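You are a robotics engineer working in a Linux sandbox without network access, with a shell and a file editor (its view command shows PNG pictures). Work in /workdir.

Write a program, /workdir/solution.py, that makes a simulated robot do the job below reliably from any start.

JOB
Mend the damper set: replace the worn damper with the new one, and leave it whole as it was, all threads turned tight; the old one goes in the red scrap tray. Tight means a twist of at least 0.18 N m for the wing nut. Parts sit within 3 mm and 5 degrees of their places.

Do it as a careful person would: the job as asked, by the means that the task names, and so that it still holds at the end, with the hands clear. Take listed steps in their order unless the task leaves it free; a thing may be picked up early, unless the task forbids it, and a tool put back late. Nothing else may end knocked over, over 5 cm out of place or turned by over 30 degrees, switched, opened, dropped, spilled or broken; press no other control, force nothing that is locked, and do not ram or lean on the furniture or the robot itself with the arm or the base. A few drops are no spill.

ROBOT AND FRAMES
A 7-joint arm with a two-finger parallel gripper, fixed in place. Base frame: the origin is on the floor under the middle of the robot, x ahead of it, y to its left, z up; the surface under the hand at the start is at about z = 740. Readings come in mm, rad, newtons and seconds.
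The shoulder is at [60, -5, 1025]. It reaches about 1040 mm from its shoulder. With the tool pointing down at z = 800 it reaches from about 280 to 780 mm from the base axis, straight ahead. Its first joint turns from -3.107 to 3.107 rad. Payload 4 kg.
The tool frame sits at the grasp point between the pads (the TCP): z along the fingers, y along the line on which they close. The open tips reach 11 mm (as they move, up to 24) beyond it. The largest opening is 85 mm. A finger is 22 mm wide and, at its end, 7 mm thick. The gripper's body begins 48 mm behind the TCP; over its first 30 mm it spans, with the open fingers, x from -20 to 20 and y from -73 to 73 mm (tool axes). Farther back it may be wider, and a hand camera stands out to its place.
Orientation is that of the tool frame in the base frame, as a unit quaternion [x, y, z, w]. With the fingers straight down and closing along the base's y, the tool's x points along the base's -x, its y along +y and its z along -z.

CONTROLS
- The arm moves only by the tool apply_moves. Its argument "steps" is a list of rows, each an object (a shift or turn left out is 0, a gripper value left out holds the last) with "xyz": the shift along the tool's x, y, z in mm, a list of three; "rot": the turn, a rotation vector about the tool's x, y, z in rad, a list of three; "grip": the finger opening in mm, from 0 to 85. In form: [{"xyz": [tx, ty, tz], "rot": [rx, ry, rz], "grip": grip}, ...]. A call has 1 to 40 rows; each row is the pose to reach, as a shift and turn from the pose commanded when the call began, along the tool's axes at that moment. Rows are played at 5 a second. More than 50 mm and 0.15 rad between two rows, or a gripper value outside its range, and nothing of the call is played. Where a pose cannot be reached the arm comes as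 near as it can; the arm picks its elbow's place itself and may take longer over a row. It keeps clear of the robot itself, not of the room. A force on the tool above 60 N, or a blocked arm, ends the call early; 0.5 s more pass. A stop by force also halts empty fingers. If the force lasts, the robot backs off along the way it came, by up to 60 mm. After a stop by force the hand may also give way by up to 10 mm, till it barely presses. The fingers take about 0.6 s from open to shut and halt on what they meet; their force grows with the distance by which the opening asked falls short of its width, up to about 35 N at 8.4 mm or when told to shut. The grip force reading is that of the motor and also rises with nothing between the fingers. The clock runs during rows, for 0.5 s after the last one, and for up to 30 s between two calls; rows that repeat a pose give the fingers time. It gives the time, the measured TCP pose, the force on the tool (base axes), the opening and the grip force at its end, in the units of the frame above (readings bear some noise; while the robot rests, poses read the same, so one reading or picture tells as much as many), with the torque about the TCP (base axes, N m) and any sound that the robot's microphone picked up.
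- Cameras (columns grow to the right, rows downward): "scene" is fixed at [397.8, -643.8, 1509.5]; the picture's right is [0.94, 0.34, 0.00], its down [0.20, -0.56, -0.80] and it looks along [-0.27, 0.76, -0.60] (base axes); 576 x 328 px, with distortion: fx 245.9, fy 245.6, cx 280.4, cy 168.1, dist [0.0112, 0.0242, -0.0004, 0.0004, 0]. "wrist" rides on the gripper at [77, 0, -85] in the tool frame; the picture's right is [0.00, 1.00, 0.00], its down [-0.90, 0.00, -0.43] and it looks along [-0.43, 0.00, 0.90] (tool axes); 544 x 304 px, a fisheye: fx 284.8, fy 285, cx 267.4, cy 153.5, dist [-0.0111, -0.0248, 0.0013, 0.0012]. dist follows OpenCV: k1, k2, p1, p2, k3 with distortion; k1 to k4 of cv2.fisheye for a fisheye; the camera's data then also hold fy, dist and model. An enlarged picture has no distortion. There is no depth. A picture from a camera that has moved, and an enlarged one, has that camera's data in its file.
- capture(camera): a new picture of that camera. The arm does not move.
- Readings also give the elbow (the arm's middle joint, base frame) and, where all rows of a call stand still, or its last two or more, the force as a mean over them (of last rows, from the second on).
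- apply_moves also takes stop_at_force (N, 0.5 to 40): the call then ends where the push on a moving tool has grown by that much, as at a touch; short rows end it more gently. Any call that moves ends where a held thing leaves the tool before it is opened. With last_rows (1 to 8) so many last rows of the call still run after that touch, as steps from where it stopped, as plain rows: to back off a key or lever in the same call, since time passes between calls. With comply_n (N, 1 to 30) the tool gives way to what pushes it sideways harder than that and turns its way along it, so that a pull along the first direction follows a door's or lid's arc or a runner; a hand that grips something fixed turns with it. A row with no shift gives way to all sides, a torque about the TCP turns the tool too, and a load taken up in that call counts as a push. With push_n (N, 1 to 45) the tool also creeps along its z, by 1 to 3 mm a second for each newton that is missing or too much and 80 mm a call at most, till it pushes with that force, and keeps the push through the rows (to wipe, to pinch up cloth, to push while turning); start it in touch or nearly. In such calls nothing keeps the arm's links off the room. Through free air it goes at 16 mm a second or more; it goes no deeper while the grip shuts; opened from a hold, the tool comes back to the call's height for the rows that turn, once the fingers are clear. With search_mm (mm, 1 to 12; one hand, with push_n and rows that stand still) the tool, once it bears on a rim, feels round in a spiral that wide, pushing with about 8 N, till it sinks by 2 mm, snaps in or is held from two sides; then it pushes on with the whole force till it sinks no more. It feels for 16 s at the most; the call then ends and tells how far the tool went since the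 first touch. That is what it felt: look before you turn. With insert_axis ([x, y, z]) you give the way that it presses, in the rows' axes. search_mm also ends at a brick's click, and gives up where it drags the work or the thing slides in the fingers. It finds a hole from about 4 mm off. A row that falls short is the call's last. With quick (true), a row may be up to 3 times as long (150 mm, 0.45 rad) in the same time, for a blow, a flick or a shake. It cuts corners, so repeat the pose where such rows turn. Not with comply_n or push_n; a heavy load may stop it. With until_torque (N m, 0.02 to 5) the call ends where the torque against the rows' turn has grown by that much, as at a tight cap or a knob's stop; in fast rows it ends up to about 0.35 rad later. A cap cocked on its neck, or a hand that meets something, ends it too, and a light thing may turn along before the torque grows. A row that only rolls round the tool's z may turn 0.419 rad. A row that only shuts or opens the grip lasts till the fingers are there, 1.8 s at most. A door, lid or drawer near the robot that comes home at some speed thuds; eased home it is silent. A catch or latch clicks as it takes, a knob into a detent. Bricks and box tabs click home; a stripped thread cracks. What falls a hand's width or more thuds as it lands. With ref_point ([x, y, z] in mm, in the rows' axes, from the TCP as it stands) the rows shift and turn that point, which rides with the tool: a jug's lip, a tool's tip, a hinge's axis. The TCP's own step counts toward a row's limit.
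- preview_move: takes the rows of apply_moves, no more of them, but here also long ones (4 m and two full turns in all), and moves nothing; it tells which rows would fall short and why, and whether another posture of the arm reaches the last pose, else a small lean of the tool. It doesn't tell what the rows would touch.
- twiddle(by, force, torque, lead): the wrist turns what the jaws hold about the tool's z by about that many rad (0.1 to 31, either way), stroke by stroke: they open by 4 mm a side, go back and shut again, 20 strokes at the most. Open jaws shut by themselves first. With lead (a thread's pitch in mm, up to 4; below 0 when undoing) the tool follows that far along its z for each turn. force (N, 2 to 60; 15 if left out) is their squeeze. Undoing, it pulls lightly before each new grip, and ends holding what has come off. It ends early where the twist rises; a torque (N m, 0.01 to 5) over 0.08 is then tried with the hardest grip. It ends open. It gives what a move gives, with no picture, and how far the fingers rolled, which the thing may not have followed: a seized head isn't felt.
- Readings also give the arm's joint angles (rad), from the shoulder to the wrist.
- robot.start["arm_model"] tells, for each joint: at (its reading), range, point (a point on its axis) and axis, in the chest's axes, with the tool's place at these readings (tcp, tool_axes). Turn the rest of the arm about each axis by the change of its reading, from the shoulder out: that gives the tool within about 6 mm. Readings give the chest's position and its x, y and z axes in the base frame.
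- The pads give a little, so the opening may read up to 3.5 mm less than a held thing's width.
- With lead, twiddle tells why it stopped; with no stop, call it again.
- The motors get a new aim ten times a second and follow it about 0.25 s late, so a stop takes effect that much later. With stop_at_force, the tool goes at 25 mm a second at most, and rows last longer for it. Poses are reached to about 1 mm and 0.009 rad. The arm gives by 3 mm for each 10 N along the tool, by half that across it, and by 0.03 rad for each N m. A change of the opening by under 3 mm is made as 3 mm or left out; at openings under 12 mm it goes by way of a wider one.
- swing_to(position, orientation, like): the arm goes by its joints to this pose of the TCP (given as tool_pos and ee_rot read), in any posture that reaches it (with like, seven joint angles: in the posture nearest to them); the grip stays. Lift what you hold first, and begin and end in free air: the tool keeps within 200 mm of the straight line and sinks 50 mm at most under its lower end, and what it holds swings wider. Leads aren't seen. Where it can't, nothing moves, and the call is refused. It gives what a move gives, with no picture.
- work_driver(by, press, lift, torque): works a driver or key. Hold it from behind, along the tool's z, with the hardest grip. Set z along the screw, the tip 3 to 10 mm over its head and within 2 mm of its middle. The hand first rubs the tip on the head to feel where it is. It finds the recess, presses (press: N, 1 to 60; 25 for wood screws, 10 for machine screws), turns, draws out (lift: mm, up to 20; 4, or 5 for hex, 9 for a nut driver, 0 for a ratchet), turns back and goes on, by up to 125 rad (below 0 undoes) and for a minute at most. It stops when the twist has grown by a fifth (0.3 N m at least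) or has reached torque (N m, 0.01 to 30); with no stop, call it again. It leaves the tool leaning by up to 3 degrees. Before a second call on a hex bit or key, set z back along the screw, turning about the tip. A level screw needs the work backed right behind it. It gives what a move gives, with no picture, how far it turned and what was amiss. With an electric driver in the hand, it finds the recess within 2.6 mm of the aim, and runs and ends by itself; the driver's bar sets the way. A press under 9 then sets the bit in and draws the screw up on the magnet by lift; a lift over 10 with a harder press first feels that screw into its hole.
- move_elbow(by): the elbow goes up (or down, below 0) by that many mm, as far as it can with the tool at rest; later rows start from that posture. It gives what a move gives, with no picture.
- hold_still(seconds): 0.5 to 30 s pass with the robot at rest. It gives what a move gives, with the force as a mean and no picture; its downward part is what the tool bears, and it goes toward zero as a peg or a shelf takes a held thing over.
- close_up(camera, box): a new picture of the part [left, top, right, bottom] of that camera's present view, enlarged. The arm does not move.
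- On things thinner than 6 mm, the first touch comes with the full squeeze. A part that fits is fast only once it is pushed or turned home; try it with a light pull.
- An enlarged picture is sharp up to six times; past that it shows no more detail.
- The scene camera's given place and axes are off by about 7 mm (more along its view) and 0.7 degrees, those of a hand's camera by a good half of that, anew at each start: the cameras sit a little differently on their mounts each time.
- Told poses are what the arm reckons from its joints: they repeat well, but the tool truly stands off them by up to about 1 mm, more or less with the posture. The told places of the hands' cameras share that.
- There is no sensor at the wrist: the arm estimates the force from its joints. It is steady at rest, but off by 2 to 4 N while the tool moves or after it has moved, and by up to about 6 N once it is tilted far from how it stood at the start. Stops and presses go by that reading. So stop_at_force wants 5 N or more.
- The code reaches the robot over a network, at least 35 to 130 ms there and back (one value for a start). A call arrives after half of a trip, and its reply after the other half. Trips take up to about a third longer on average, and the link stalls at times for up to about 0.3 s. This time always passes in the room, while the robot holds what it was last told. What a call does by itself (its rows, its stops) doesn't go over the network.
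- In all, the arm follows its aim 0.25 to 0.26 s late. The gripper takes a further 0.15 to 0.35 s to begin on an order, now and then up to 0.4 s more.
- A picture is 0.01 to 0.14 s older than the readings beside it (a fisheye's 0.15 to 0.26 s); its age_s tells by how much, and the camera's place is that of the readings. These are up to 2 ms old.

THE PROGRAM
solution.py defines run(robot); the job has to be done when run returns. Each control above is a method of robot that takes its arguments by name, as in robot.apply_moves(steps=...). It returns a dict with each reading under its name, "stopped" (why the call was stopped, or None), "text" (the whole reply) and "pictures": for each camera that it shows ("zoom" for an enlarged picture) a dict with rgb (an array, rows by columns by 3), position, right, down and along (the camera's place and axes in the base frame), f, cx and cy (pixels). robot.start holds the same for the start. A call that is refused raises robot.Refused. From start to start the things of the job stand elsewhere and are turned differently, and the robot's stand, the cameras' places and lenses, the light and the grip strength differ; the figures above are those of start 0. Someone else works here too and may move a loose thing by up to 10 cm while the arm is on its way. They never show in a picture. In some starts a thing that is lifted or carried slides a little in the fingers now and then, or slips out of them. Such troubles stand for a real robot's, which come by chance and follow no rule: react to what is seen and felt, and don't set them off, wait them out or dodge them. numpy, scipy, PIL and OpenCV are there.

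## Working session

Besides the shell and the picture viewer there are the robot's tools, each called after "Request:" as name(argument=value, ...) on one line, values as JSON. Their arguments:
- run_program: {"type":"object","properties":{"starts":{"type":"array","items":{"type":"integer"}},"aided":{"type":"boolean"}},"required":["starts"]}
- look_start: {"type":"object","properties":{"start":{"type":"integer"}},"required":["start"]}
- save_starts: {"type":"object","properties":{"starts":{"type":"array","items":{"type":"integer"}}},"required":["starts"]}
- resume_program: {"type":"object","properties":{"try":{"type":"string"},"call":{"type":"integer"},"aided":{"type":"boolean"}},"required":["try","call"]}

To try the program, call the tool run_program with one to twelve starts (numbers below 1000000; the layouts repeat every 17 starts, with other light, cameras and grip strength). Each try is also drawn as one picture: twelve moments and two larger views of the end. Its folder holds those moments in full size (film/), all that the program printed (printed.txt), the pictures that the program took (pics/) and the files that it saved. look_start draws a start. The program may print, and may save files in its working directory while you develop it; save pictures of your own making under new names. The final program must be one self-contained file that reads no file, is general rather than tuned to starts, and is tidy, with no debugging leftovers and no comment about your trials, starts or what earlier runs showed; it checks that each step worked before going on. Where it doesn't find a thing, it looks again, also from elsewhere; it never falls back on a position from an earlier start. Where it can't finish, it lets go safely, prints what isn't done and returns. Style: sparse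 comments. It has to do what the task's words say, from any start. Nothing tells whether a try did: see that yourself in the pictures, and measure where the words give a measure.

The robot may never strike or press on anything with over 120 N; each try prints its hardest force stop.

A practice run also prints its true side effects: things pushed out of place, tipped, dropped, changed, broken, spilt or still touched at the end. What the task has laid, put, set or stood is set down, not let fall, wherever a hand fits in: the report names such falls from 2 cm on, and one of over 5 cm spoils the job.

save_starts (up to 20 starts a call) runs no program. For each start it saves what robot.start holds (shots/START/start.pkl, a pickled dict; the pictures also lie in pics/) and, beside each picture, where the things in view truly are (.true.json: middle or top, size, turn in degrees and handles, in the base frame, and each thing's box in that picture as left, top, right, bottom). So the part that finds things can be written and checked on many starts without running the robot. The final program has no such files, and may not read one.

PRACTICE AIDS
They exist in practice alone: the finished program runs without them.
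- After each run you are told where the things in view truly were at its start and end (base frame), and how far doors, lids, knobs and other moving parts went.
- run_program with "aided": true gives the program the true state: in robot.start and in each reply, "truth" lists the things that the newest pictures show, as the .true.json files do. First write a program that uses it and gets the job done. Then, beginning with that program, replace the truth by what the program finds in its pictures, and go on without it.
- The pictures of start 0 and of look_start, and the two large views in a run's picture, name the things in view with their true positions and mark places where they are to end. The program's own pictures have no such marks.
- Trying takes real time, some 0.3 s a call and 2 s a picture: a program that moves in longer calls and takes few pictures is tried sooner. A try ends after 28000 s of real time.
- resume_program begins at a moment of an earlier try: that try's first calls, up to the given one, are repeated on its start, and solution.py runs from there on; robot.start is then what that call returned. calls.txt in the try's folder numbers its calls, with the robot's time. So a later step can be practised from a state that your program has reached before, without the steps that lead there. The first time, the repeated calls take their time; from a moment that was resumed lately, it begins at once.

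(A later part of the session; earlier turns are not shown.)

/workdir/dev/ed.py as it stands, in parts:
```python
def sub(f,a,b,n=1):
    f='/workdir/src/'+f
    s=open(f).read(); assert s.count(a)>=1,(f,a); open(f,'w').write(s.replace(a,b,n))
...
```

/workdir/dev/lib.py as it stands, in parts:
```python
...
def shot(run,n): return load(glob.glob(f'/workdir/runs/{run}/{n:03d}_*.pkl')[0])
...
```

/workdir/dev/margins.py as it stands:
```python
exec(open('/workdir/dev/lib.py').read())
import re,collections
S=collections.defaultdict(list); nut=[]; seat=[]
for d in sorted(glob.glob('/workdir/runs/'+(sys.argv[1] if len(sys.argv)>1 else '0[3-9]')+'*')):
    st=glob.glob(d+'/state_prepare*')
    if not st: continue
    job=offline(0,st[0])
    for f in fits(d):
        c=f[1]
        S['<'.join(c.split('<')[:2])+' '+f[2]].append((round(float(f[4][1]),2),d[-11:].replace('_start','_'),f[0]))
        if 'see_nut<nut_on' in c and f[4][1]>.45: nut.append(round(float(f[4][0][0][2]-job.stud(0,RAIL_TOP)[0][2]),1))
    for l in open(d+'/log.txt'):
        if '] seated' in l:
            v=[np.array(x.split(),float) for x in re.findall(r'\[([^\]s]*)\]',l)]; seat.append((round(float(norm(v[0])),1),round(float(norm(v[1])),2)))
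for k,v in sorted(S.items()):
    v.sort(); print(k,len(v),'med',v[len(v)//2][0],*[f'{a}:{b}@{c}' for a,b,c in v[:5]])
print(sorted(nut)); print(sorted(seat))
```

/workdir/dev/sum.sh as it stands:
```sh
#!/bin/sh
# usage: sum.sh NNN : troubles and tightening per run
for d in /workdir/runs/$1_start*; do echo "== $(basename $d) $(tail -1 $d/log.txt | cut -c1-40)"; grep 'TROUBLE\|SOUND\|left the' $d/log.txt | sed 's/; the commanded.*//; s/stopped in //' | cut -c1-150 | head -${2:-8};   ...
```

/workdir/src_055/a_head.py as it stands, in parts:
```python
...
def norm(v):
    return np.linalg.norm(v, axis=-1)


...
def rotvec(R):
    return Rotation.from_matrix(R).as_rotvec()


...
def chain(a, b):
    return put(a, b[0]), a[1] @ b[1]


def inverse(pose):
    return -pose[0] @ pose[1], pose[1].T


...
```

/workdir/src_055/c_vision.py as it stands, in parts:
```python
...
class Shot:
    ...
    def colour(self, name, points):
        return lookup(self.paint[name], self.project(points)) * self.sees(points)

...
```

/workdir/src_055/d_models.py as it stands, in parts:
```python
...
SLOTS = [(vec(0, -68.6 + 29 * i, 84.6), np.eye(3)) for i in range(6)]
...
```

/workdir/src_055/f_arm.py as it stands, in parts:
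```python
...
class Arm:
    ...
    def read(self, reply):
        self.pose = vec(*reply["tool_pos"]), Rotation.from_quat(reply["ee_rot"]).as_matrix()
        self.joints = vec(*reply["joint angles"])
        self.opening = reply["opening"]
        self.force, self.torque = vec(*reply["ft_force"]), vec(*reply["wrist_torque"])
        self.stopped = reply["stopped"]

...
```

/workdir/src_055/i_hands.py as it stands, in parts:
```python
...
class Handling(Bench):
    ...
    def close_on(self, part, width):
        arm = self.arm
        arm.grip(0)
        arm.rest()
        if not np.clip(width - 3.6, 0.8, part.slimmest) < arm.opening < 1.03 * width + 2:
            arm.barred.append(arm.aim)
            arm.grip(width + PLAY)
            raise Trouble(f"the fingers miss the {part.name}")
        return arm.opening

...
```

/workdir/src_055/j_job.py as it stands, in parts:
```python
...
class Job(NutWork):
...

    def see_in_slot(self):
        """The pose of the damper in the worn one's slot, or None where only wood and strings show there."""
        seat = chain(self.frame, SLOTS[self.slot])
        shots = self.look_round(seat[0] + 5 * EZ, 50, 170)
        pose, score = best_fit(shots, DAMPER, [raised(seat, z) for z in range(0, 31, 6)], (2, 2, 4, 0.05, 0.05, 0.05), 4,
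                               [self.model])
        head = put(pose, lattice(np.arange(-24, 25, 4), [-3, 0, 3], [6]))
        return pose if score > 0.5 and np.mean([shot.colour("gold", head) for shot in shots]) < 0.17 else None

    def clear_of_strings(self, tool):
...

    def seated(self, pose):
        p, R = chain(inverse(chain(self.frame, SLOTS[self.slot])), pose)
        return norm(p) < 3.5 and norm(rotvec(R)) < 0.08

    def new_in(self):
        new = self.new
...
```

```bash
cd /workdir; python3 - <<'E'
exec(open('/workdir/dev/ed.py').read())
sub('i_hands.py','1.03 * width + 2','1.06 * width + 2')
sub('j_job.py','''        return pose if score > 0.5 and np.mean([shot.colour("gold", head) for shot in shots]) < 0.17 else None
''','''        wood = np.mean([shot.colour("gold", head) for shot in shots])
        return pose if wood < 0.17 and score > (0.35 if self.seated(pose) else 0.5) else None
''')
sub('j_job.py','''    def seated(self, pose):
        p, R = chain(inverse(chain(self.frame, SLOTS[self.slot])), pose)
        return norm(p) < 3.5 and norm(rotvec(R)) < 0.08

''','')
sub('j_job.py','''    def see_in_slot(self):''','''    def seated(self, pose):
        p, R = chain(inverse(chain(self.frame, SLOTS[self.slot])), pose)
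        return norm(p) < 3.5 and norm(rotvec(R)) < 0.08

    def see_in_slot(self):''')
E
./build.sh dev/dbg.py
```

```text
(no output)
```

Request:
run_program(starts=[70,71,72,73,74,75,76,77,78,79,80,81], aided=true)

```text
start 70: the program ran to its end; ended at 1280 s after 806 calls; force stops 0; side effects: none; picture: runs/056_start70/film.png
truly, at the start (base frame, mm): damper middle [680.0, 232.0, 802.0], turned -90.0 degrees; damper middle [680.0, 203.0, 802.0], turned -90.0 degrees; damper middle [680.0, 174.0, 802.0], turned -90.0 degrees; new damper middle [700.0, -39.0, 751.0], turned -100.0 degrees; damper middle [680.0, 116.0, 802.0], turned -90.0 degrees; damper middle [680.0, 87.0, 802.0], turned -90.0 degrees; damper rail middle [680.0, 160.0, 848.0], turned -90.0 degrees; wing nut middle [680.0, 268.0, 865.0], turned -90.0 degrees; wing nut middle [680.0, 52.0, 865.0], turned -90.0 degrees; worn damper middle [680.0, 145.0, 802.0], turned -90.0 degrees; red scrap tray top [621.0, 398.0, 744.0], turned 83.0 degrees; bass key block middle [662.0, -207.0, 784.0], turned -90.0 degrees; key slip middle [690.0, -149.0, 757.0], turned 0.0 degrees; damper stand middle [745.0, -69.0, 766.0], turned -86.0 degrees; natural key middle [740.0, -311.0, 755.0], turned -90.0 degrees; sharp key middle [766.0, -268.0, 759.0], turned -90.0 degrees
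truly, at the end (base frame, mm): damper middle [680.0, 232.0, 802.0], turned -90.0 degrees; damper middle [680.0, 203.0, 802.0], turned -90.0 degrees; damper middle [680.0, 174.0, 802.0], turned -90.0 degrees; new damper middle [680.0, 145.0, 802.0], turned -90.0 degrees; damper middle [680.0, 116.0, 802.0], turned -90.0 degrees; damper middle [680.0, 87.0, 802.0], turned -90.0 degrees; damper rail middle [680.0, 160.0, 848.0], turned -90.0 degrees; wing nut middle [680.0, 268.0, 865.0], turned -118.0 degrees; wing nut middle [680.0, 52.0, 865.0], turned -135.0 degrees; worn damper middle [626.0, 393.0, 755.0], turned -38.0 degrees; red scrap tray top [621.0, 397.0, 744.0], turned 83.0 degrees; scrap tray middle [621.0, 397.0, 752.0], turned -97.0 degrees; leaflet middle [967.0, 211.0, 873.0], turned -90.0 degrees; damper stand middle [745.0, -69.0, 766.0], turned -86.0 degrees
The damper set is mended.

start 71: the program ran to its end; ended at 1332 s after 834 calls; force stops 0; side effects: none; picture: runs/056_start71/film.png
truly, at the start (base frame, mm): damper middle [680.0, 232.0, 802.0], turned -90.0 degrees; damper middle [680.0, 203.0, 802.0], turned -90.0 degrees; damper middle [680.0, 174.0, 802.0], turned -90.0 degrees; new damper middle [565.0, -73.0, 751.0], turned -44.0 degrees; damper middle [680.0, 116.0, 802.0], turned -90.0 degrees; damper middle [680.0, 87.0, 802.0], turned -90.0 degrees; damper rail middle [680.0, 160.0, 848.0], turned -90.0 degrees; wing nut middle [680.0, 268.0, 865.0], turned -90.0 degrees; wing nut middle [680.0, 52.0, 865.0], turned -90.0 degrees; worn damper middle [680.0, 145.0, 802.0], turned -90.0 degrees; red scrap tray top [662.0, 395.0, 744.0], turned 85.0 degrees
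truly, at the end (base frame, mm): damper middle [680.0, 232.0, 802.0], turned -90.0 degrees; damper middle [680.0, 203.0, 802.0], turned -90.0 degrees; damper middle [680.0, 174.0, 802.0], turned -90.0 degrees; new damper middle [680.0, 145.0, 802.0], turned -90.0 degrees; damper middle [680.0, 116.0, 802.0], turned -90.0 degrees; damper middle [680.0, 87.0, 802.0], turned -90.0 degrees; damper rail middle [680.0, 160.0, 848.0], turned -90.0 degrees; wing nut middle [680.0, 268.0, 865.0], turned -109.0 degrees; wing nut middle [680.0, 52.0, 865.0], turned 21.0 degrees; worn damper middle [666.0, 389.0, 755.0], turned -38.0 degrees; red scrap tray top [663.0, 394.0, 744.0], turned 85.0 degrees; scrap tray middle [663.0, 394.0, 752.0], turned -95.0 degrees; leaflet middle [928.0, 232.0, 873.0], turned -97.0 degrees; damper stand middle [702.0, -45.0, 766.0], turned -116.0 degrees
The damper set is mended.

start 72: the program ran to its end; ended at 1335 s after 823 calls; force stops 0; side effects: none; picture: runs/056_start72/film.png
truly, at the start (base frame, mm): damper middle [181.0, -630.0, 802.0], turned -180.0 degrees; damper middle [152.0, -630.0, 802.0], turned -180.0 degrees; damper middle [123.0, -630.0, 802.0], turned -180.0 degrees; new damper middle [-68.0, -717.0, 750.0], turned -49.0 degrees; damper middle [65.0, -630.0, 802.0], turned -180.0 degrees; damper middle [36.0, -630.0, 802.0], turned -180.0 degrees; damper rail middle [110.0, -630.0, 848.0], turned -180.0 degrees; wing nut middle [218.0, -630.0, 865.0], turned -180.0 degrees; wing nut middle [2.0, -630.0, 865.0], turned -180.0 degrees; worn damper middle [94.0, -630.0, 802.0], turned -180.0 degrees; red scrap tray top [358.0, -651.0, 744.0], turned -26.0 degrees
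truly, at the end (base frame, mm): damper middle [181.0, -630.0, 802.0], turned -180.0 degrees; damper middle [152.0, -630.0, 802.0], turned -180.0 degrees; damper middle [123.0, -630.0, 802.0], turned -180.0 degrees; new damper middle [94.0, -630.0, 802.0], turned 180.0 degrees; damper middle [65.0, -630.0, 802.0], turned -180.0 degrees; damper middle [36.0, -630.0, 802.0], turned -180.0 degrees; damper rail middle [110.0, -630.0, 848.0], turned -180.0 degrees; wing nut middle [218.0, -630.0, 865.0], turned 139.0 degrees; wing nut middle [2.0, -630.0, 865.0], turned -54.0 degrees; worn damper middle [351.0, -655.0, 755.0], turned -126.0 degrees; red scrap tray top [358.0, -652.0, 744.0], turned -26.0 degrees; scrap tray middle [358.0, -652.0, 752.0], turned 154.0 degrees; leaflet middle [51.0, -924.0, 873.0], turned -173.0 degrees; damper stand middle [-132.0, -542.0, 766.0], turned 157.0 degrees
The damper set is mended.

start 73: the program ran to its end; ended at 1325 s after 821 calls; force stops 0; side effects: none; picture: runs/056_start73/film.png
truly, at the start (base frame, mm): damper middle [630.0, 182.0, 802.0], turned -90.0 degrees; damper middle [630.0, 153.0, 802.0], turned -90.0 degrees; damper middle [630.0, 124.0, 802.0], turned -90.0 degrees; new damper middle [605.0, -85.0, 764.0], turned 16.0 degrees; damper middle [630.0, 66.0, 802.0], turned -90.0 degrees; damper middle [630.0, 37.0, 802.0], turned -90.0 degrees; damper rail middle [630.0, 110.0, 848.0], turned -90.0 degrees; wing nut middle [630.0, 218.0, 865.0], turned -90.0 degrees; wing nut middle [630.0, 2.0, 865.0], turned -90.0 degrees; worn damper middle [630.0, 95.0, 802.0], turned -90.0 degrees; red scrap tray top [525.0, 335.0, 744.0], turned 104.0 degrees; bass key block middle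 [612.0, -257.0, 784.0], turned -90.0 degrees; key slip middle [640.0, -199.0, 757.0], turned 0.0 degrees; damper stand middle [664.0, -117.0, 766.0], turned -57.0 degrees; natural key middle [690.0, -361.0, 755.0], turned -90.0 degrees; sharp key middle [716.0, -318.0, 759.0], turned -90.0 degrees
truly, at the end (base frame, mm): damper middle [630.0, 182.0, 802.0], turned -90.0 degrees; damper middle [630.0, 153.0, 802.0], turned -90.0 degrees; damper middle [630.0, 124.0, 802.0], turned -90.0 degrees; new damper middle [630.0, 95.0, 802.0], turned -90.0 degrees; damper middle [630.0, 66.0, 802.0], turned -90.0 degrees; damper middle [630.0, 37.0, 802.0], turned -90.0 degrees; damper rail middle [630.0, 111.0, 848.0], turned -90.0 degrees; wing nut middle [630.0, 218.0, 865.0], turned 74.0 degrees; wing nut middle [630.0, 2.0, 865.0], turned 45.0 degrees; worn damper middle [530.0, 333.0, 755.0], turned -63.0 degrees; red scrap tray top [525.0, 334.0, 744.0], turned 104.0 degrees; scrap tray middle [525.0, 334.0, 752.0], turned -76.0 degrees; leaflet middle [932.0, 119.0, 873.0], turned -92.0 degrees; damper stand middle [664.0, -117.0, 766.0], turned -57.0 degrees
The damper set is mended.

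start 74: the program ran to its end; ended at 1297 s after 809 calls; force stops 0; side effects: none; picture: runs/056_start74/film.png
truly, at the start (base frame, mm): damper middle [381.0, -580.0, 802.0], turned 180.0 degrees; damper middle [352.0, -580.0, 802.0], turned 180.0 degrees; damper middle [323.0, -580.0, 802.0], turned 180.0 degrees; new damper middle [77.0, -585.0, 751.0], turned -65.0 degrees; damper middle [265.0, -580.0, 802.0], turned 180.0 degrees; damper middle [236.0, -580.0, 802.0], turned 180.0 degrees; damper rail middle [310.0, -580.0, 848.0], turned -180.0 degrees; wing nut middle [418.0, -580.0, 865.0], turned -180.0 degrees; wing nut middle [202.0, -580.0, 865.0], turned -180.0 degrees; worn damper middle [294.0, -580.0, 802.0], turned 180.0 degrees; red scrap tray top [581.0, -560.0, 744.0], turned 28.0 degrees
truly, at the end (base frame, mm): damper middle [381.0, -580.0, 802.0], turned 180.0 degrees; damper middle [352.0, -580.0, 802.0], turned 180.0 degrees; damper middle [323.0, -580.0, 802.0], turned 180.0 degrees; new damper middle [295.0, -580.0, 802.0], turned 180.0 degrees; damper middle [265.0, -580.0, 802.0], turned 180.0 degrees; damper middle [236.0, -580.0, 802.0], turned 180.0 degrees; damper rail middle [310.0, -580.0, 848.0], turned 180.0 degrees; wing nut middle [418.0, -580.0, 865.0], turned 134.0 degrees; wing nut middle [202.0, -580.0, 865.0], turned -32.0 degrees; worn damper middle [581.0, -562.0, 755.0], turned -94.0 degrees; red scrap tray top [581.0, -562.0, 744.0], turned 28.0 degrees; scrap tray middle [581.0, -562.0, 752.0], turned -152.0 degrees; leaflet middle [446.0, -897.0, 873.0], turned -172.0 degrees; damper stand middle [67.0, -667.0, 766.0], turned 156.0 degrees
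The damper set is mended.

start 75: the program ran to its end; ended at 1459 s after 903 calls; force stops 0; side effects: none; picture: runs/056_start75/film.png
truly, at the start (base frame, mm): damper middle [630.0, 382.0, 802.0], turned -90.0 degrees; damper middle [630.0, 353.0, 802.0], turned -90.0 degrees; damper middle [630.0, 324.0, 802.0], turned -90.0 degrees; new damper middle [531.0, 163.0, 751.0], turned 16.0 degrees; damper middle [630.0, 266.0, 802.0], turned -90.0 degrees; damper middle [630.0, 237.0, 802.0], turned -90.0 degrees; damper rail middle [630.0, 310.0, 848.0], turned -90.0 degrees; wing nut middle [630.0, 418.0, 865.0], turned -90.0 degrees; wing nut middle [630.0, 202.0, 865.0], turned -90.0 degrees; worn damper middle [630.0, 295.0, 802.0], turned -90.0 degrees; red scrap tray top [517.0, 552.0, 744.0], turned 70.0 degrees
truly, at the end (base frame, mm): damper middle [630.0, 382.0, 802.0], turned -90.0 degrees; damper middle [630.0, 353.0, 802.0], turned -90.0 degrees; damper middle [630.0, 324.0, 802.0], turned -90.0 degrees; new damper middle [630.0, 295.0, 802.0], turned -90.0 degrees; damper middle [630.0, 266.0, 802.0], turned -90.0 degrees; damper middle [630.0, 237.0, 802.0], turned -90.0 degrees; damper rail middle [630.0, 311.0, 848.0], turned -90.0 degrees; wing nut middle [630.0, 418.0, 865.0], turned -123.0 degrees; wing nut middle [630.0, 202.0, 865.0], turned 21.0 degrees; worn damper middle [520.0, 549.0, 755.0], turned -23.0 degrees; red scrap tray top [518.0, 552.0, 744.0], turned 70.0 degrees; scrap tray middle [518.0, 552.0, 752.0], turned -110.0 degrees; leaflet middle [890.0, 370.0, 873.0], turned -99.0 degrees; damper stand middle [631.0, 62.0, 766.0], turned -105.0 degrees
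The damper set is mended.

start 76: the program ran to its end; ended at 1397 s after 888 calls; force stops 0; side effects: none; picture: runs/056_start76/film.png
truly, at the start (base frame, mm): damper middle [680.0, 232.0, 802.0], turned -90.0 degrees; damper middle [680.0, 203.0, 802.0], turned -90.0 degrees; damper middle [680.0, 174.0, 802.0], turned -90.0 degrees; new damper middle [737.0, -10.0, 751.0], turned 74.0 degrees; damper middle [680.0, 116.0, 802.0], turned -90.0 degrees; damper middle [680.0, 87.0, 802.0], turned -90.0 degrees; damper rail middle [680.0, 160.0, 848.0], turned -90.0 degrees; wing nut middle [680.0, 268.0, 865.0], turned -90.0 degrees; wing nut middle [680.0, 52.0, 865.0], turned -90.0 degrees; worn damper middle [680.0, 145.0, 802.0], turned -90.0 degrees; red scrap tray top [718.0, 430.0, 744.0], turned 87.0 degrees
truly, at the end (base frame, mm): damper middle [680.0, 232.0, 802.0], turned -90.0 degrees; damper middle [680.0, 203.0, 802.0], turned -90.0 degrees; damper middle [680.0, 174.0, 802.0], turned -90.0 degrees; new damper middle [680.0, 145.0, 802.0], turned -90.0 degrees; damper middle [680.0, 116.0, 802.0], turned -90.0 degrees; damper middle [680.0, 87.0, 802.0], turned -90.0 degrees; damper rail middle [680.0, 160.0, 848.0], turned -90.0 degrees; wing nut middle [680.0, 268.0, 865.0], turned -114.0 degrees; wing nut middle [680.0, 52.0, 865.0], turned 20.0 degrees; worn damper middle [718.0, 428.0, 755.0], turned -12.0 degrees; red scrap tray top [719.0, 430.0, 744.0], turned 87.0 degrees; scrap tray middle [719.0, 430.0, 752.0], turned -93.0 degrees; leaflet middle [962.0, 113.0, 873.0], turned -92.0 degrees; damper stand middle [639.0, -59.0, 766.0], turned -127.0 degrees
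The damper set is mended.

start 77: the program ran to its end; ended at 1328 s after 828 calls; force stops 0; side effects: none; picture: runs/056_start77/film.png
truly, at the start (base frame, mm): damper middle [580.0, 182.0, 802.0], turned -90.0 degrees; damper middle [580.0, 153.0, 802.0], turned -90.0 degrees; damper middle [580.0, 124.0, 802.0], turned -90.0 degrees; new damper middle [642.0, -96.0, 751.0], turned -109.0 degrees; damper middle [580.0, 66.0, 802.0], turned -90.0 degrees; damper middle [580.0, 37.0, 802.0], turned -90.0 degrees; damper rail middle [580.0, 110.0, 848.0], turned -90.0 degrees; wing nut middle [580.0, 218.0, 865.0], turned -90.0 degrees; wing nut middle [580.0, 2.0, 865.0], turned -90.0 degrees; worn damper middle [580.0, 95.0, 802.0], turned -90.0 degrees; red scrap tray top [461.0, 351.0, 744.0], turned 95.0 degrees; scrap tray middle [461.0, 351.0, 752.0], turned -85.0 degrees
truly, at the end (base frame, mm): damper middle [580.0, 182.0, 802.0], turned -90.0 degrees; damper middle [580.0, 153.0, 802.0], turned -90.0 degrees; damper middle [580.0, 124.0, 802.0], turned -90.0 degrees; new damper middle [580.0, 95.0, 802.0], turned -90.0 degrees; damper middle [580.0, 66.0, 802.0], turned -90.0 degrees; damper middle [580.0, 37.0, 802.0], turned -90.0 degrees; damper rail middle [580.0, 110.0, 848.0], turned -90.0 degrees; wing nut middle [580.0, 218.0, 865.0], turned -114.0 degrees; wing nut middle [580.0, 2.0, 865.0], turned 20.0 degrees; worn damper middle [469.0, 348.0, 755.0], turned -63.0 degrees; red scrap tray top [461.0, 349.0, 744.0], turned 95.0 degrees; scrap tray middle [461.0, 349.0, 752.0], turned -85.0 degrees; leaflet middle [869.0, 86.0, 873.0], turned -93.0 degrees; damper stand middle [502.0, -118.0, 766.0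], turned -80.0 degrees
The damper set is mended.

start 78: the program ran to its end; ended at 1314 s after 809 calls; force stops 0; side effects: none; picture: runs/056_start78/film.png
truly, at the start (base frame, mm): damper middle [680.0, 232.0, 802.0], turned -90.0 degrees; damper middle [680.0, 203.0, 802.0], turned -90.0 degrees; damper middle [680.0, 174.0, 802.0], turned -90.0 degrees; new damper middle [681.0, -52.0, 751.0], turned 73.0 degrees; damper middle [680.0, 116.0, 802.0], turned -90.0 degrees; damper middle [680.0, 87.0, 802.0], turned -90.0 degrees; damper rail middle [680.0, 160.0, 848.0], turned -90.0 degrees; wing nut middle [680.0, 268.0, 865.0], turned -90.0 degrees; wing nut middle [680.0, 52.0, 865.0], turned -90.0 degrees; worn damper middle [680.0, 145.0, 802.0], turned -90.0 degrees; red scrap tray top [695.0, 423.0, 744.0], turned 109.0 degrees; damper stand middle [610.0, -49.0, 766.0], turned -117.0 degrees; bass key block middle [662.0, -207.0, 784.0], turned -90.0 degrees; key slip middle [690.0, -149.0, 757.0], turned 0.0 degrees
truly, at the end (base frame, mm): damper middle [680.0, 232.0, 802.0], turned -90.0 degrees; damper middle [680.0, 203.0, 802.0], turned -90.0 degrees; damper middle [680.0, 174.0, 802.0], turned -90.0 degrees; new damper middle [680.0, 145.0, 802.0], turned -90.0 degrees; damper middle [680.0, 116.0, 802.0], turned -90.0 degrees; damper middle [680.0, 87.0, 802.0], turned -90.0 degrees; damper rail middle [680.0, 161.0, 848.0], turned -90.0 degrees; wing nut middle [680.0, 268.0, 865.0], turned -125.0 degrees; wing nut middle [680.0, 52.0, 865.0], turned 53.0 degrees; worn damper middle [697.0, 430.0, 755.0], turned 18.0 degrees; red scrap tray top [696.0, 423.0, 744.0], turned 109.0 degrees; scrap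 tray middle [696.0, 423.0, 752.0], turned -71.0 degrees; leaflet middle [929.0, 119.0, 873.0], turned -96.0 degrees; damper stand middle [610.0, -49.0, 766.0], turned -117.0 degrees
The damper set is mended.

start 79: the program ran to its end; ended at 1796 s after 1160 calls; force stops 0; side effects: none; picture: runs/056_start79/film.png
truly, at the start (base frame, mm): damper middle [630.0, 332.0, 802.0], turned -90.0 degrees; damper middle [630.0, 303.0, 802.0], turned -90.0 degrees; damper middle [630.0, 274.0, 802.0], turned -90.0 degrees; new damper middle [521.0, 57.0, 751.0], turned -20.0 degrees; damper middle [630.0, 216.0, 802.0], turned -90.0 degrees; damper middle [630.0, 187.0, 802.0], turned -90.0 degrees; damper rail middle [630.0, 260.0, 848.0], turned -90.0 degrees; wing nut middle [630.0, 368.0, 865.0], turned -90.0 degrees; wing nut middle [630.0, 152.0, 865.0], turned -90.0 degrees; worn damper middle [630.0, 245.0, 802.0], turned -90.0 degrees; red scrap tray top [578.0, 517.0, 744.0], turned 77.0 degrees; bass key block middle [612.0, -107.0, 784.0], turned -90.0 degrees; damper stand middle [625.0, 72.0, 766.0], turned -85.0 degrees; key slip middle [640.0, -49.0, 757.0], turned 0.0 degrees
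truly, at the end (base frame, mm): damper middle [630.0, 332.0, 802.0], turned -90.0 degrees; damper middle [630.0, 303.0, 802.0], turned -90.0 degrees; damper middle [630.0, 274.0, 802.0], turned -90.0 degrees; new damper middle [630.0, 245.0, 802.0], turned -90.0 degrees; damper middle [630.0, 216.0, 802.0], turned -90.0 degrees; damper middle [630.0, 187.0, 802.0], turned -90.0 degrees; damper rail middle [630.0, 261.0, 848.0], turned -90.0 degrees; wing nut middle [630.0, 368.0, 865.0], turned -100.0 degrees; wing nut middle [630.0, 152.0, 865.0], turned 11.0 degrees; worn damper middle [579.0, 515.0, 755.0], turned -14.0 degrees; red scrap tray top [579.0, 517.0, 744.0], turned 77.0 degrees; scrap tray middle [579.0, 517.0, 752.0], turned -103.0 degrees; leaflet middle [915.0, 275.0, 873.0], turned -94.0 degrees; damper stand middle [625.0, 72.0, 766.0], turned -85.0 degrees
The damper set is mended.

start 80: the program ran to its end; ended at 1351 s after 844 calls; force stops 0; side effects: none; picture: runs/056_start80/film.png
truly, at the start (base frame, mm): damper middle [644.0, -247.0, 802.0], turned -135.0 degrees; damper middle [624.0, -267.0, 802.0], turned -135.0 degrees; damper middle [603.0, -288.0, 802.0], turned -135.0 degrees; new damper middle [415.0, -394.0, 751.0], turned 15.0 degrees; damper middle [562.0, -329.0, 802.0], turned -135.0 degrees; damper middle [542.0, -349.0, 802.0], turned -135.0 degrees; damper rail middle [594.0, -297.0, 848.0], turned -135.0 degrees; wing nut middle [670.0, -221.0, 865.0], turned -135.0 degrees; wing nut middle [518.0, -373.0, 865.0], turned -135.0 degrees; worn damper middle [583.0, -308.0, 802.0], turned -135.0 degrees; red scrap tray top [789.0, -82.0, 744.0], turned 22.0 degrees; damper stand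 middle [453.0, -461.0, 766.0], turned -113.0 degrees; key slip middle [382.0, -523.0, 757.0], turned -45.0 degrees; bass key block middle [322.0, -544.0, 784.0], turned -135.0 degrees
truly, at the end (base frame, mm): damper middle [644.0, -247.0, 802.0], turned -135.0 degrees; damper middle [624.0, -267.0, 802.0], turned -135.0 degrees; damper middle [603.0, -288.0, 802.0], turned -135.0 degrees; new damper middle [583.0, -308.0, 802.0], turned -135.0 degrees; damper middle [562.0, -329.0, 802.0], turned -135.0 degrees; damper middle [542.0, -349.0, 802.0], turned -135.0 degrees; damper rail middle [593.0, -297.0, 848.0], turned -135.0 degrees; wing nut middle [670.0, -221.0, 865.0], turned -148.0 degrees; wing nut middle [518.0, -373.0, 865.0], turned -18.0 degrees; worn damper middle [793.0, -83.0, 755.0], turned -69.0 degrees; red scrap tray top [789.0, -84.0, 744.0], turned 22.0 degrees; scrap tray middle [789.0, -84.0, 752.0], turned -158.0 degrees; leaflet middle [911.0, -429.0, 873.0], turned -127.0 degrees; damper stand middle [453.0, -461.0, 766.0], turned -113.0 degrees
The damper set is mended.

start 81: the program ran to its end; ended at 1367 s after 873 calls; force stops 0; side effects: none; picture: runs/056_start81/film.png
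truly, at the start (base frame, mm): damper middle [680.0, 232.0, 802.0], turned -90.0 degrees; damper middle [680.0, 203.0, 802.0], turned -90.0 degrees; damper middle [680.0, 174.0, 802.0], turned -90.0 degrees; new damper middle [578.0, 1.0, 751.0], turned 150.0 degrees; damper middle [680.0, 116.0, 802.0], turned -90.0 degrees; damper middle [680.0, 87.0, 802.0], turned -90.0 degrees; damper rail middle [680.0, 160.0, 848.0], turned -90.0 degrees; wing nut middle [680.0, 268.0, 865.0], turned -90.0 degrees; wing nut middle [680.0, 52.0, 865.0], turned -90.0 degrees; worn damper middle [680.0, 145.0, 802.0], turned -90.0 degrees; red scrap tray top [550.0, 392.0, 744.0], turned 108.0 degrees
truly, at the end (base frame, mm): damper middle [680.0, 232.0, 802.0], turned -90.0 degrees; damper middle [680.0, 203.0, 802.0], turned -90.0 degrees; damper middle [680.0, 174.0, 802.0], turned -90.0 degrees; new damper middle [680.0, 145.0, 802.0], turned -90.0 degrees; damper middle [680.0, 116.0, 802.0], turned -90.0 degrees; damper middle [680.0, 87.0, 802.0], turned -90.0 degrees; damper rail middle [680.0, 160.0, 848.0], turned -90.0 degrees; wing nut middle [680.0, 268.0, 865.0], turned -122.0 degrees; wing nut middle [680.0, 52.0, 865.0], turned 8.0 degrees; worn damper middle [555.0, 388.0, 755.0], turned -53.0 degrees; red scrap tray top [551.0, 392.0, 744.0], turned 108.0 degrees; scrap tray middle [551.0, 392.0, 752.0], turned -72.0 degrees; leaflet middle [986.0, 264.0, 873.0], turned -95.0 degrees; damper stand middle [768.0, -73.0, 766.0], turned -122.0 degrees
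The damper set is mended.
```

```bash
cd /workdir && ls && dev/sum.sh 056 10 | grep -v 'TROUBLE attempt' | head -100; python3 dev/margins.py 056 | head -60
```

```text
build.sh
dev
pics
runs
shots
solution.py
src
src_027
src_047
src_055
src_mid
start0
summ.py
== 056_start70 [805 1278s] STEP <lambda> []
] -0.06 0.41] -0.14 damper [680.0, 145.0, 802.0] -90.0 0
== 056_start71 [833 1330s] STEP <lambda> []
0.22] 0.02 0.17] -0.04 0.95] 0.07 0.63] 0.09 damper [680.0, 145.0, 802.0] -90.0 1
== 056_start72 [822 1333s] STEP <lambda> []
0.85] 0.12 0.81] 0.07 damper [94.0, -630.0, 802.0] 180.0 1
== 056_start73 [820 1322s] STEP <lambda> []
0.93] 0.29 0.67] 0.22 damper [630.0, 95.0, 802.0] -90.0 0
== 056_start74 [808 1295s] STEP <lambda> []
0.54] 0.02 0.42] -0.3 damper [295.0, -580.0, 802.0] 180.0 1
== 056_start75 [902 1458s] STEP <lambda> []
[618 971s] TROUBLE reach_for<take<fetch<nut_on the wing nut is not where it was
0.37] -0.04 -0.07] -0.13 0.26] -0.08 0.61] -0.1 0.47] 0.04 0.89] -0.02 damper [630.0, 295.0, 802.0] -90.0 0
== 056_start76 [887 1395s] STEP <lambda> []
[96 145s] TROUBLE check_hold<raise_elbow<go<lay a part slipped out of the fingers
[559 866s] TROUBLE reach_for<take<fetch<rail_back the rail is not where it was
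0.19] 0.05 0.33] -0.05 0.89] 0.02 0.55] 0.08 damper [680.0, 145.0, 802.0] -90.0 0
== 056_start77 [827 1326s] STEP <lambda> []
0.28] -0.13 0.76] -0.15 ] 0.19 damper [580.0, 95.0, 802.0] -90.0 1
== 056_start78 [808 1312s] STEP <lambda> []
] -0.04 0.31] -0.07 0.71] 0.06 damper [680.0, 145.0, 802.0] -90.0 0
== 056_start79 [1159 1794s] STEP <lambda> []
[99 152s] STOP play<go<lay row 11: the held thing left the tool
[99 152s] TROUBLE check_hold<play<go<lay a part slipped out of the fingers
[590 910s] TROUBLE reach_for<take<fetch<rail_back the rail is not where it was
[662 1016s] STOP play<line<go row 5: the held thing left the tool
[662 1016s] TROUBLE check_hold<play<line<go a part slipped out of the fingers
[762 1172s] STOP play<line<rise row 3: the held thing left the tool
[762 1172s] TROUBLE check_hold<play<line<rise a part slipped out of the fingers
0.04] 0.07 0.39] 0.13 0.81] 0.12 0.65] 0.03 damper [630.0, 245.0, 802.0] -90.0 0
== 056_start80 [843 1349s] STEP <lambda> []
0.85] 0.52 1.17] 0.28 ] 0.23 damper [583.0, -308.0, 802.0] -135.0 1
== 056_start81 [872 1364s] STEP <lambda> []
0.26] 0.07 0.36] -0.09 0.23] 0.04 0.98] -0.08 0.31] -0.15 damper [680.0, 145.0, 802.0] -90.0 1
aim_at<insert SET 13 med 0.54 0.47:056_71@533 0.47:056_72@537 0.5:056_81@569 0.51:056_74@519 0.54:056_73@537
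aim_at<rail_back SET 24 med 0.5 0.45:056_78@563 0.46:056_74@566 0.46:056_76@639 0.46:056_78@571 0.47:056_74@574
best:any_fit<locate DAMPER 4 med 0.78 0.74:056_76@145 0.74:056_76@145 0.78:056_79@151 0.78:056_79@151
best:any_fit<locate NUT 2 med 0.77 0.77:056_75@673 0.77:056_75@673
best:any_fit<locate RAIL 10 med 0.98 0.94:056_79@647 0.95:056_79@647 0.95:056_79@711 0.95:056_79@711 0.98:056_79@821
best:glance<find NUT 24 med 0.75 0.7:056_73@722 0.71:056_74@600 0.72:056_71@734 0.72:056_77@616 0.72:056_80@743
best:glance<find RAIL 13 med 0.99 0.78:056_81@595 0.79:056_74@546 0.93:056_72@561 0.98:056_71@560 0.98:056_78@544
best:look_in_hand<aim_at DAMPER 1 med 0.86 0.86:056_76@511
best:look_in_hand<lay DAMPER 3 med 0.88 0.76:056_72@85 0.88:056_75@484 0.95:056_70@85
best:look_in_hand<lay NUT 23 med 0.99 0.88:056_78@380 0.96:056_70@269 0.96:056_74@384 0.96:056_81@311 0.97:056_74@268
best:look_in_hand<lay RAIL 2 med 0.73 0.69:056_74@419 0.73:056_79@728
best:look_in_hand<start_nut NUT 1 med 0.9 0.9:056_74@731
best:place_camera<calibrate SET 120 med 0.53 0.39:056_78@24 0.44:056_79@34 0.44:056_80@25 0.44:056_80@25 0.45:056_79@34
best:rail_seated<rail_back RAIL 17 med 0.72 0.35:056_79@845 0.38:056_79@671 0.4:056_79@600 0.42:056_79@773 0.49:056_76@567
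best:see_in_slot<new_in DAMPER 12 med 0.83 0.68:056_80@569 0.69:056_74@539 0.71:056_81@587 0.74:056_78@538 0.82:056_72@555
best:see_in_slot<worn_out DAMPER 12 med 0.71 0.66:056_80@476 0.68:056_72@467 0.69:056_71@454 0.69:056_74@449 0.69:056_76@436
best:see_nut<nut_off NUT 24 med 0.95 0.89:056_74@290 0.91:056_79@326 0.92:056_75@306 0.92:056_76@275 0.92:056_80@196
best:see_nut<nut_on NUT 25 med 0.89 0.24:056_75@627 0.83:056_81@872 0.85:056_74@703 0.86:056_80@843 0.87:056_70@805
best:spy_felts<find DAMPER 46 med 0.76 0.6:056_80@72 0.64:056_74@59 0.65:056_81@66 0.66:056_80@524 0.68:056_80@184
calibrate<prepare SET 24 med 0.67 0.58:056_74@23 0.59:056_74@23 0.61:056_77@26 0.61:056_81@27 0.61:056_81@27
look_in_hand<aim_at DAMPER 13 med 0.89 0.6:056_76@511 0.82:056_74@519 0.85:056_81@569 0.88:056_70@526 0.88:056_78@516
look_in_hand<aim_at RAIL 24 med 0.89 0.78:056_72@589 0.8:056_81@616 0.84:056_76@631 0.84:056_76@639 0.85:056_71@587
look_in_hand<insert DAMPER 12 med 0.99 0.92:056_74@513 0.95:056_70@521 0.96:056_71@527 0.97:056_77@530 0.98:056_72@531
look_in_hand<lay DAMPER 70 med 0.9 0.51:056_70@85 0.55:056_75@484 0.59:056_72@85 0.74:056_78@80 0.8:056_71@89
look_in_hand<lay NUT 48 med 0.89 0.29:056_74@384 0.46:056_73@279 0.46:056_74@268 0.46:056_78@380 0.47:056_71@276
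look_in_hand<lay RAIL 26 med 0.87 0.67:056_79@728 0.69:056_74@419 0.73:056_79@733 0.78:056_73@444 0.78:056_78@421
look_in_hand<rail_back RAIL 13 med 0.89 0.71:056_80@589 0.75:056_70@563 0.75:056_76@625 0.75:056_78@558 0.82:056_75@574
look_in_hand<start_nut NUT 24 med 0.98 0.45:056_74@731 0.71:056_79@963 0.91:056_75@696 0.94:056_74@622 0.95:056_72@635
reach_for<reach_nut NUT 24 med 0.97 0.94:056_76@160 0.94:056_79@212 0.95:056_73@187 0.96:056_70@184 0.96:056_80@204
reach_for<take DAMPER 48 med 0.89 0.43:056_75@470 0.44:056_81@498 0.46:056_71@461 0.46:056_78@453 0.47:056_72@473
reach_for<take NUT 25 med 0.94 0.0:056_75@618 0.88:056_76@674 0.88:056_81@655 0.9:056_72@620 0.93:056_70@609
reach_for<take RAIL 30 med 0.77 0.0:056_76@559 0.0:056_79@590 0.66:056_71@565 0.67:056_77@567 0.69:056_73@566
spot_set<find_set SET 36 med 0.54 0.32:056_80@7 0.36:056_74@7 0.39:056_81@8 0.4:056_71@7 0.4:056_72@7
start_nut<nut_on STUD 24 med 0.98 0.8:056_74@731 0.82:056_74@622 0.82:056_81@794 0.86:056_76@808 0.94:056_75@819
[-1.8, -1.5, -1.5, -1.4, -1.4, -1.3, -1.2, -1.1, -1.0, -1.0, -0.9, -0.9, -0.9, -0.9, -0.8, -0.8, -0.8, -0.8, -0.7, -0.7, -0.6, -0.6, -0.6, -0.6]
[(0.1, 0.01), (0.1, 0.01), (0.2, 0.0), (0.2, 0.01), (0.3, 0.0), (0.3, 0.0), (0.3, 0.0), (0.3, 0.0), (0.3, 0.0), (0.3, 0.01), (0.3, 0.01), (0.3, 0.01), (0.3, 0.01), (0.3, 0.01), (0.3, 0.01), (0.3, 0.01), (0.3, 0.01), (0.3, 0.02), (0.3, 0.02), (0.3, 0.02), (0.3, 0.02), (0.3, 0.02), (0.3, 0.02), (0.4, 0.0), (0.4, 0.01), (0.4, 0.01), (0.5, 0.0), (0.5, 0.0), (0.5, 0.01), (0.5, 0.01), (0.5, 0.01), (0.5, 0.01), (0.5, 0.01), (0.6, 0.01), (0.8, 0.01), (0.8, 0.01)]
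```

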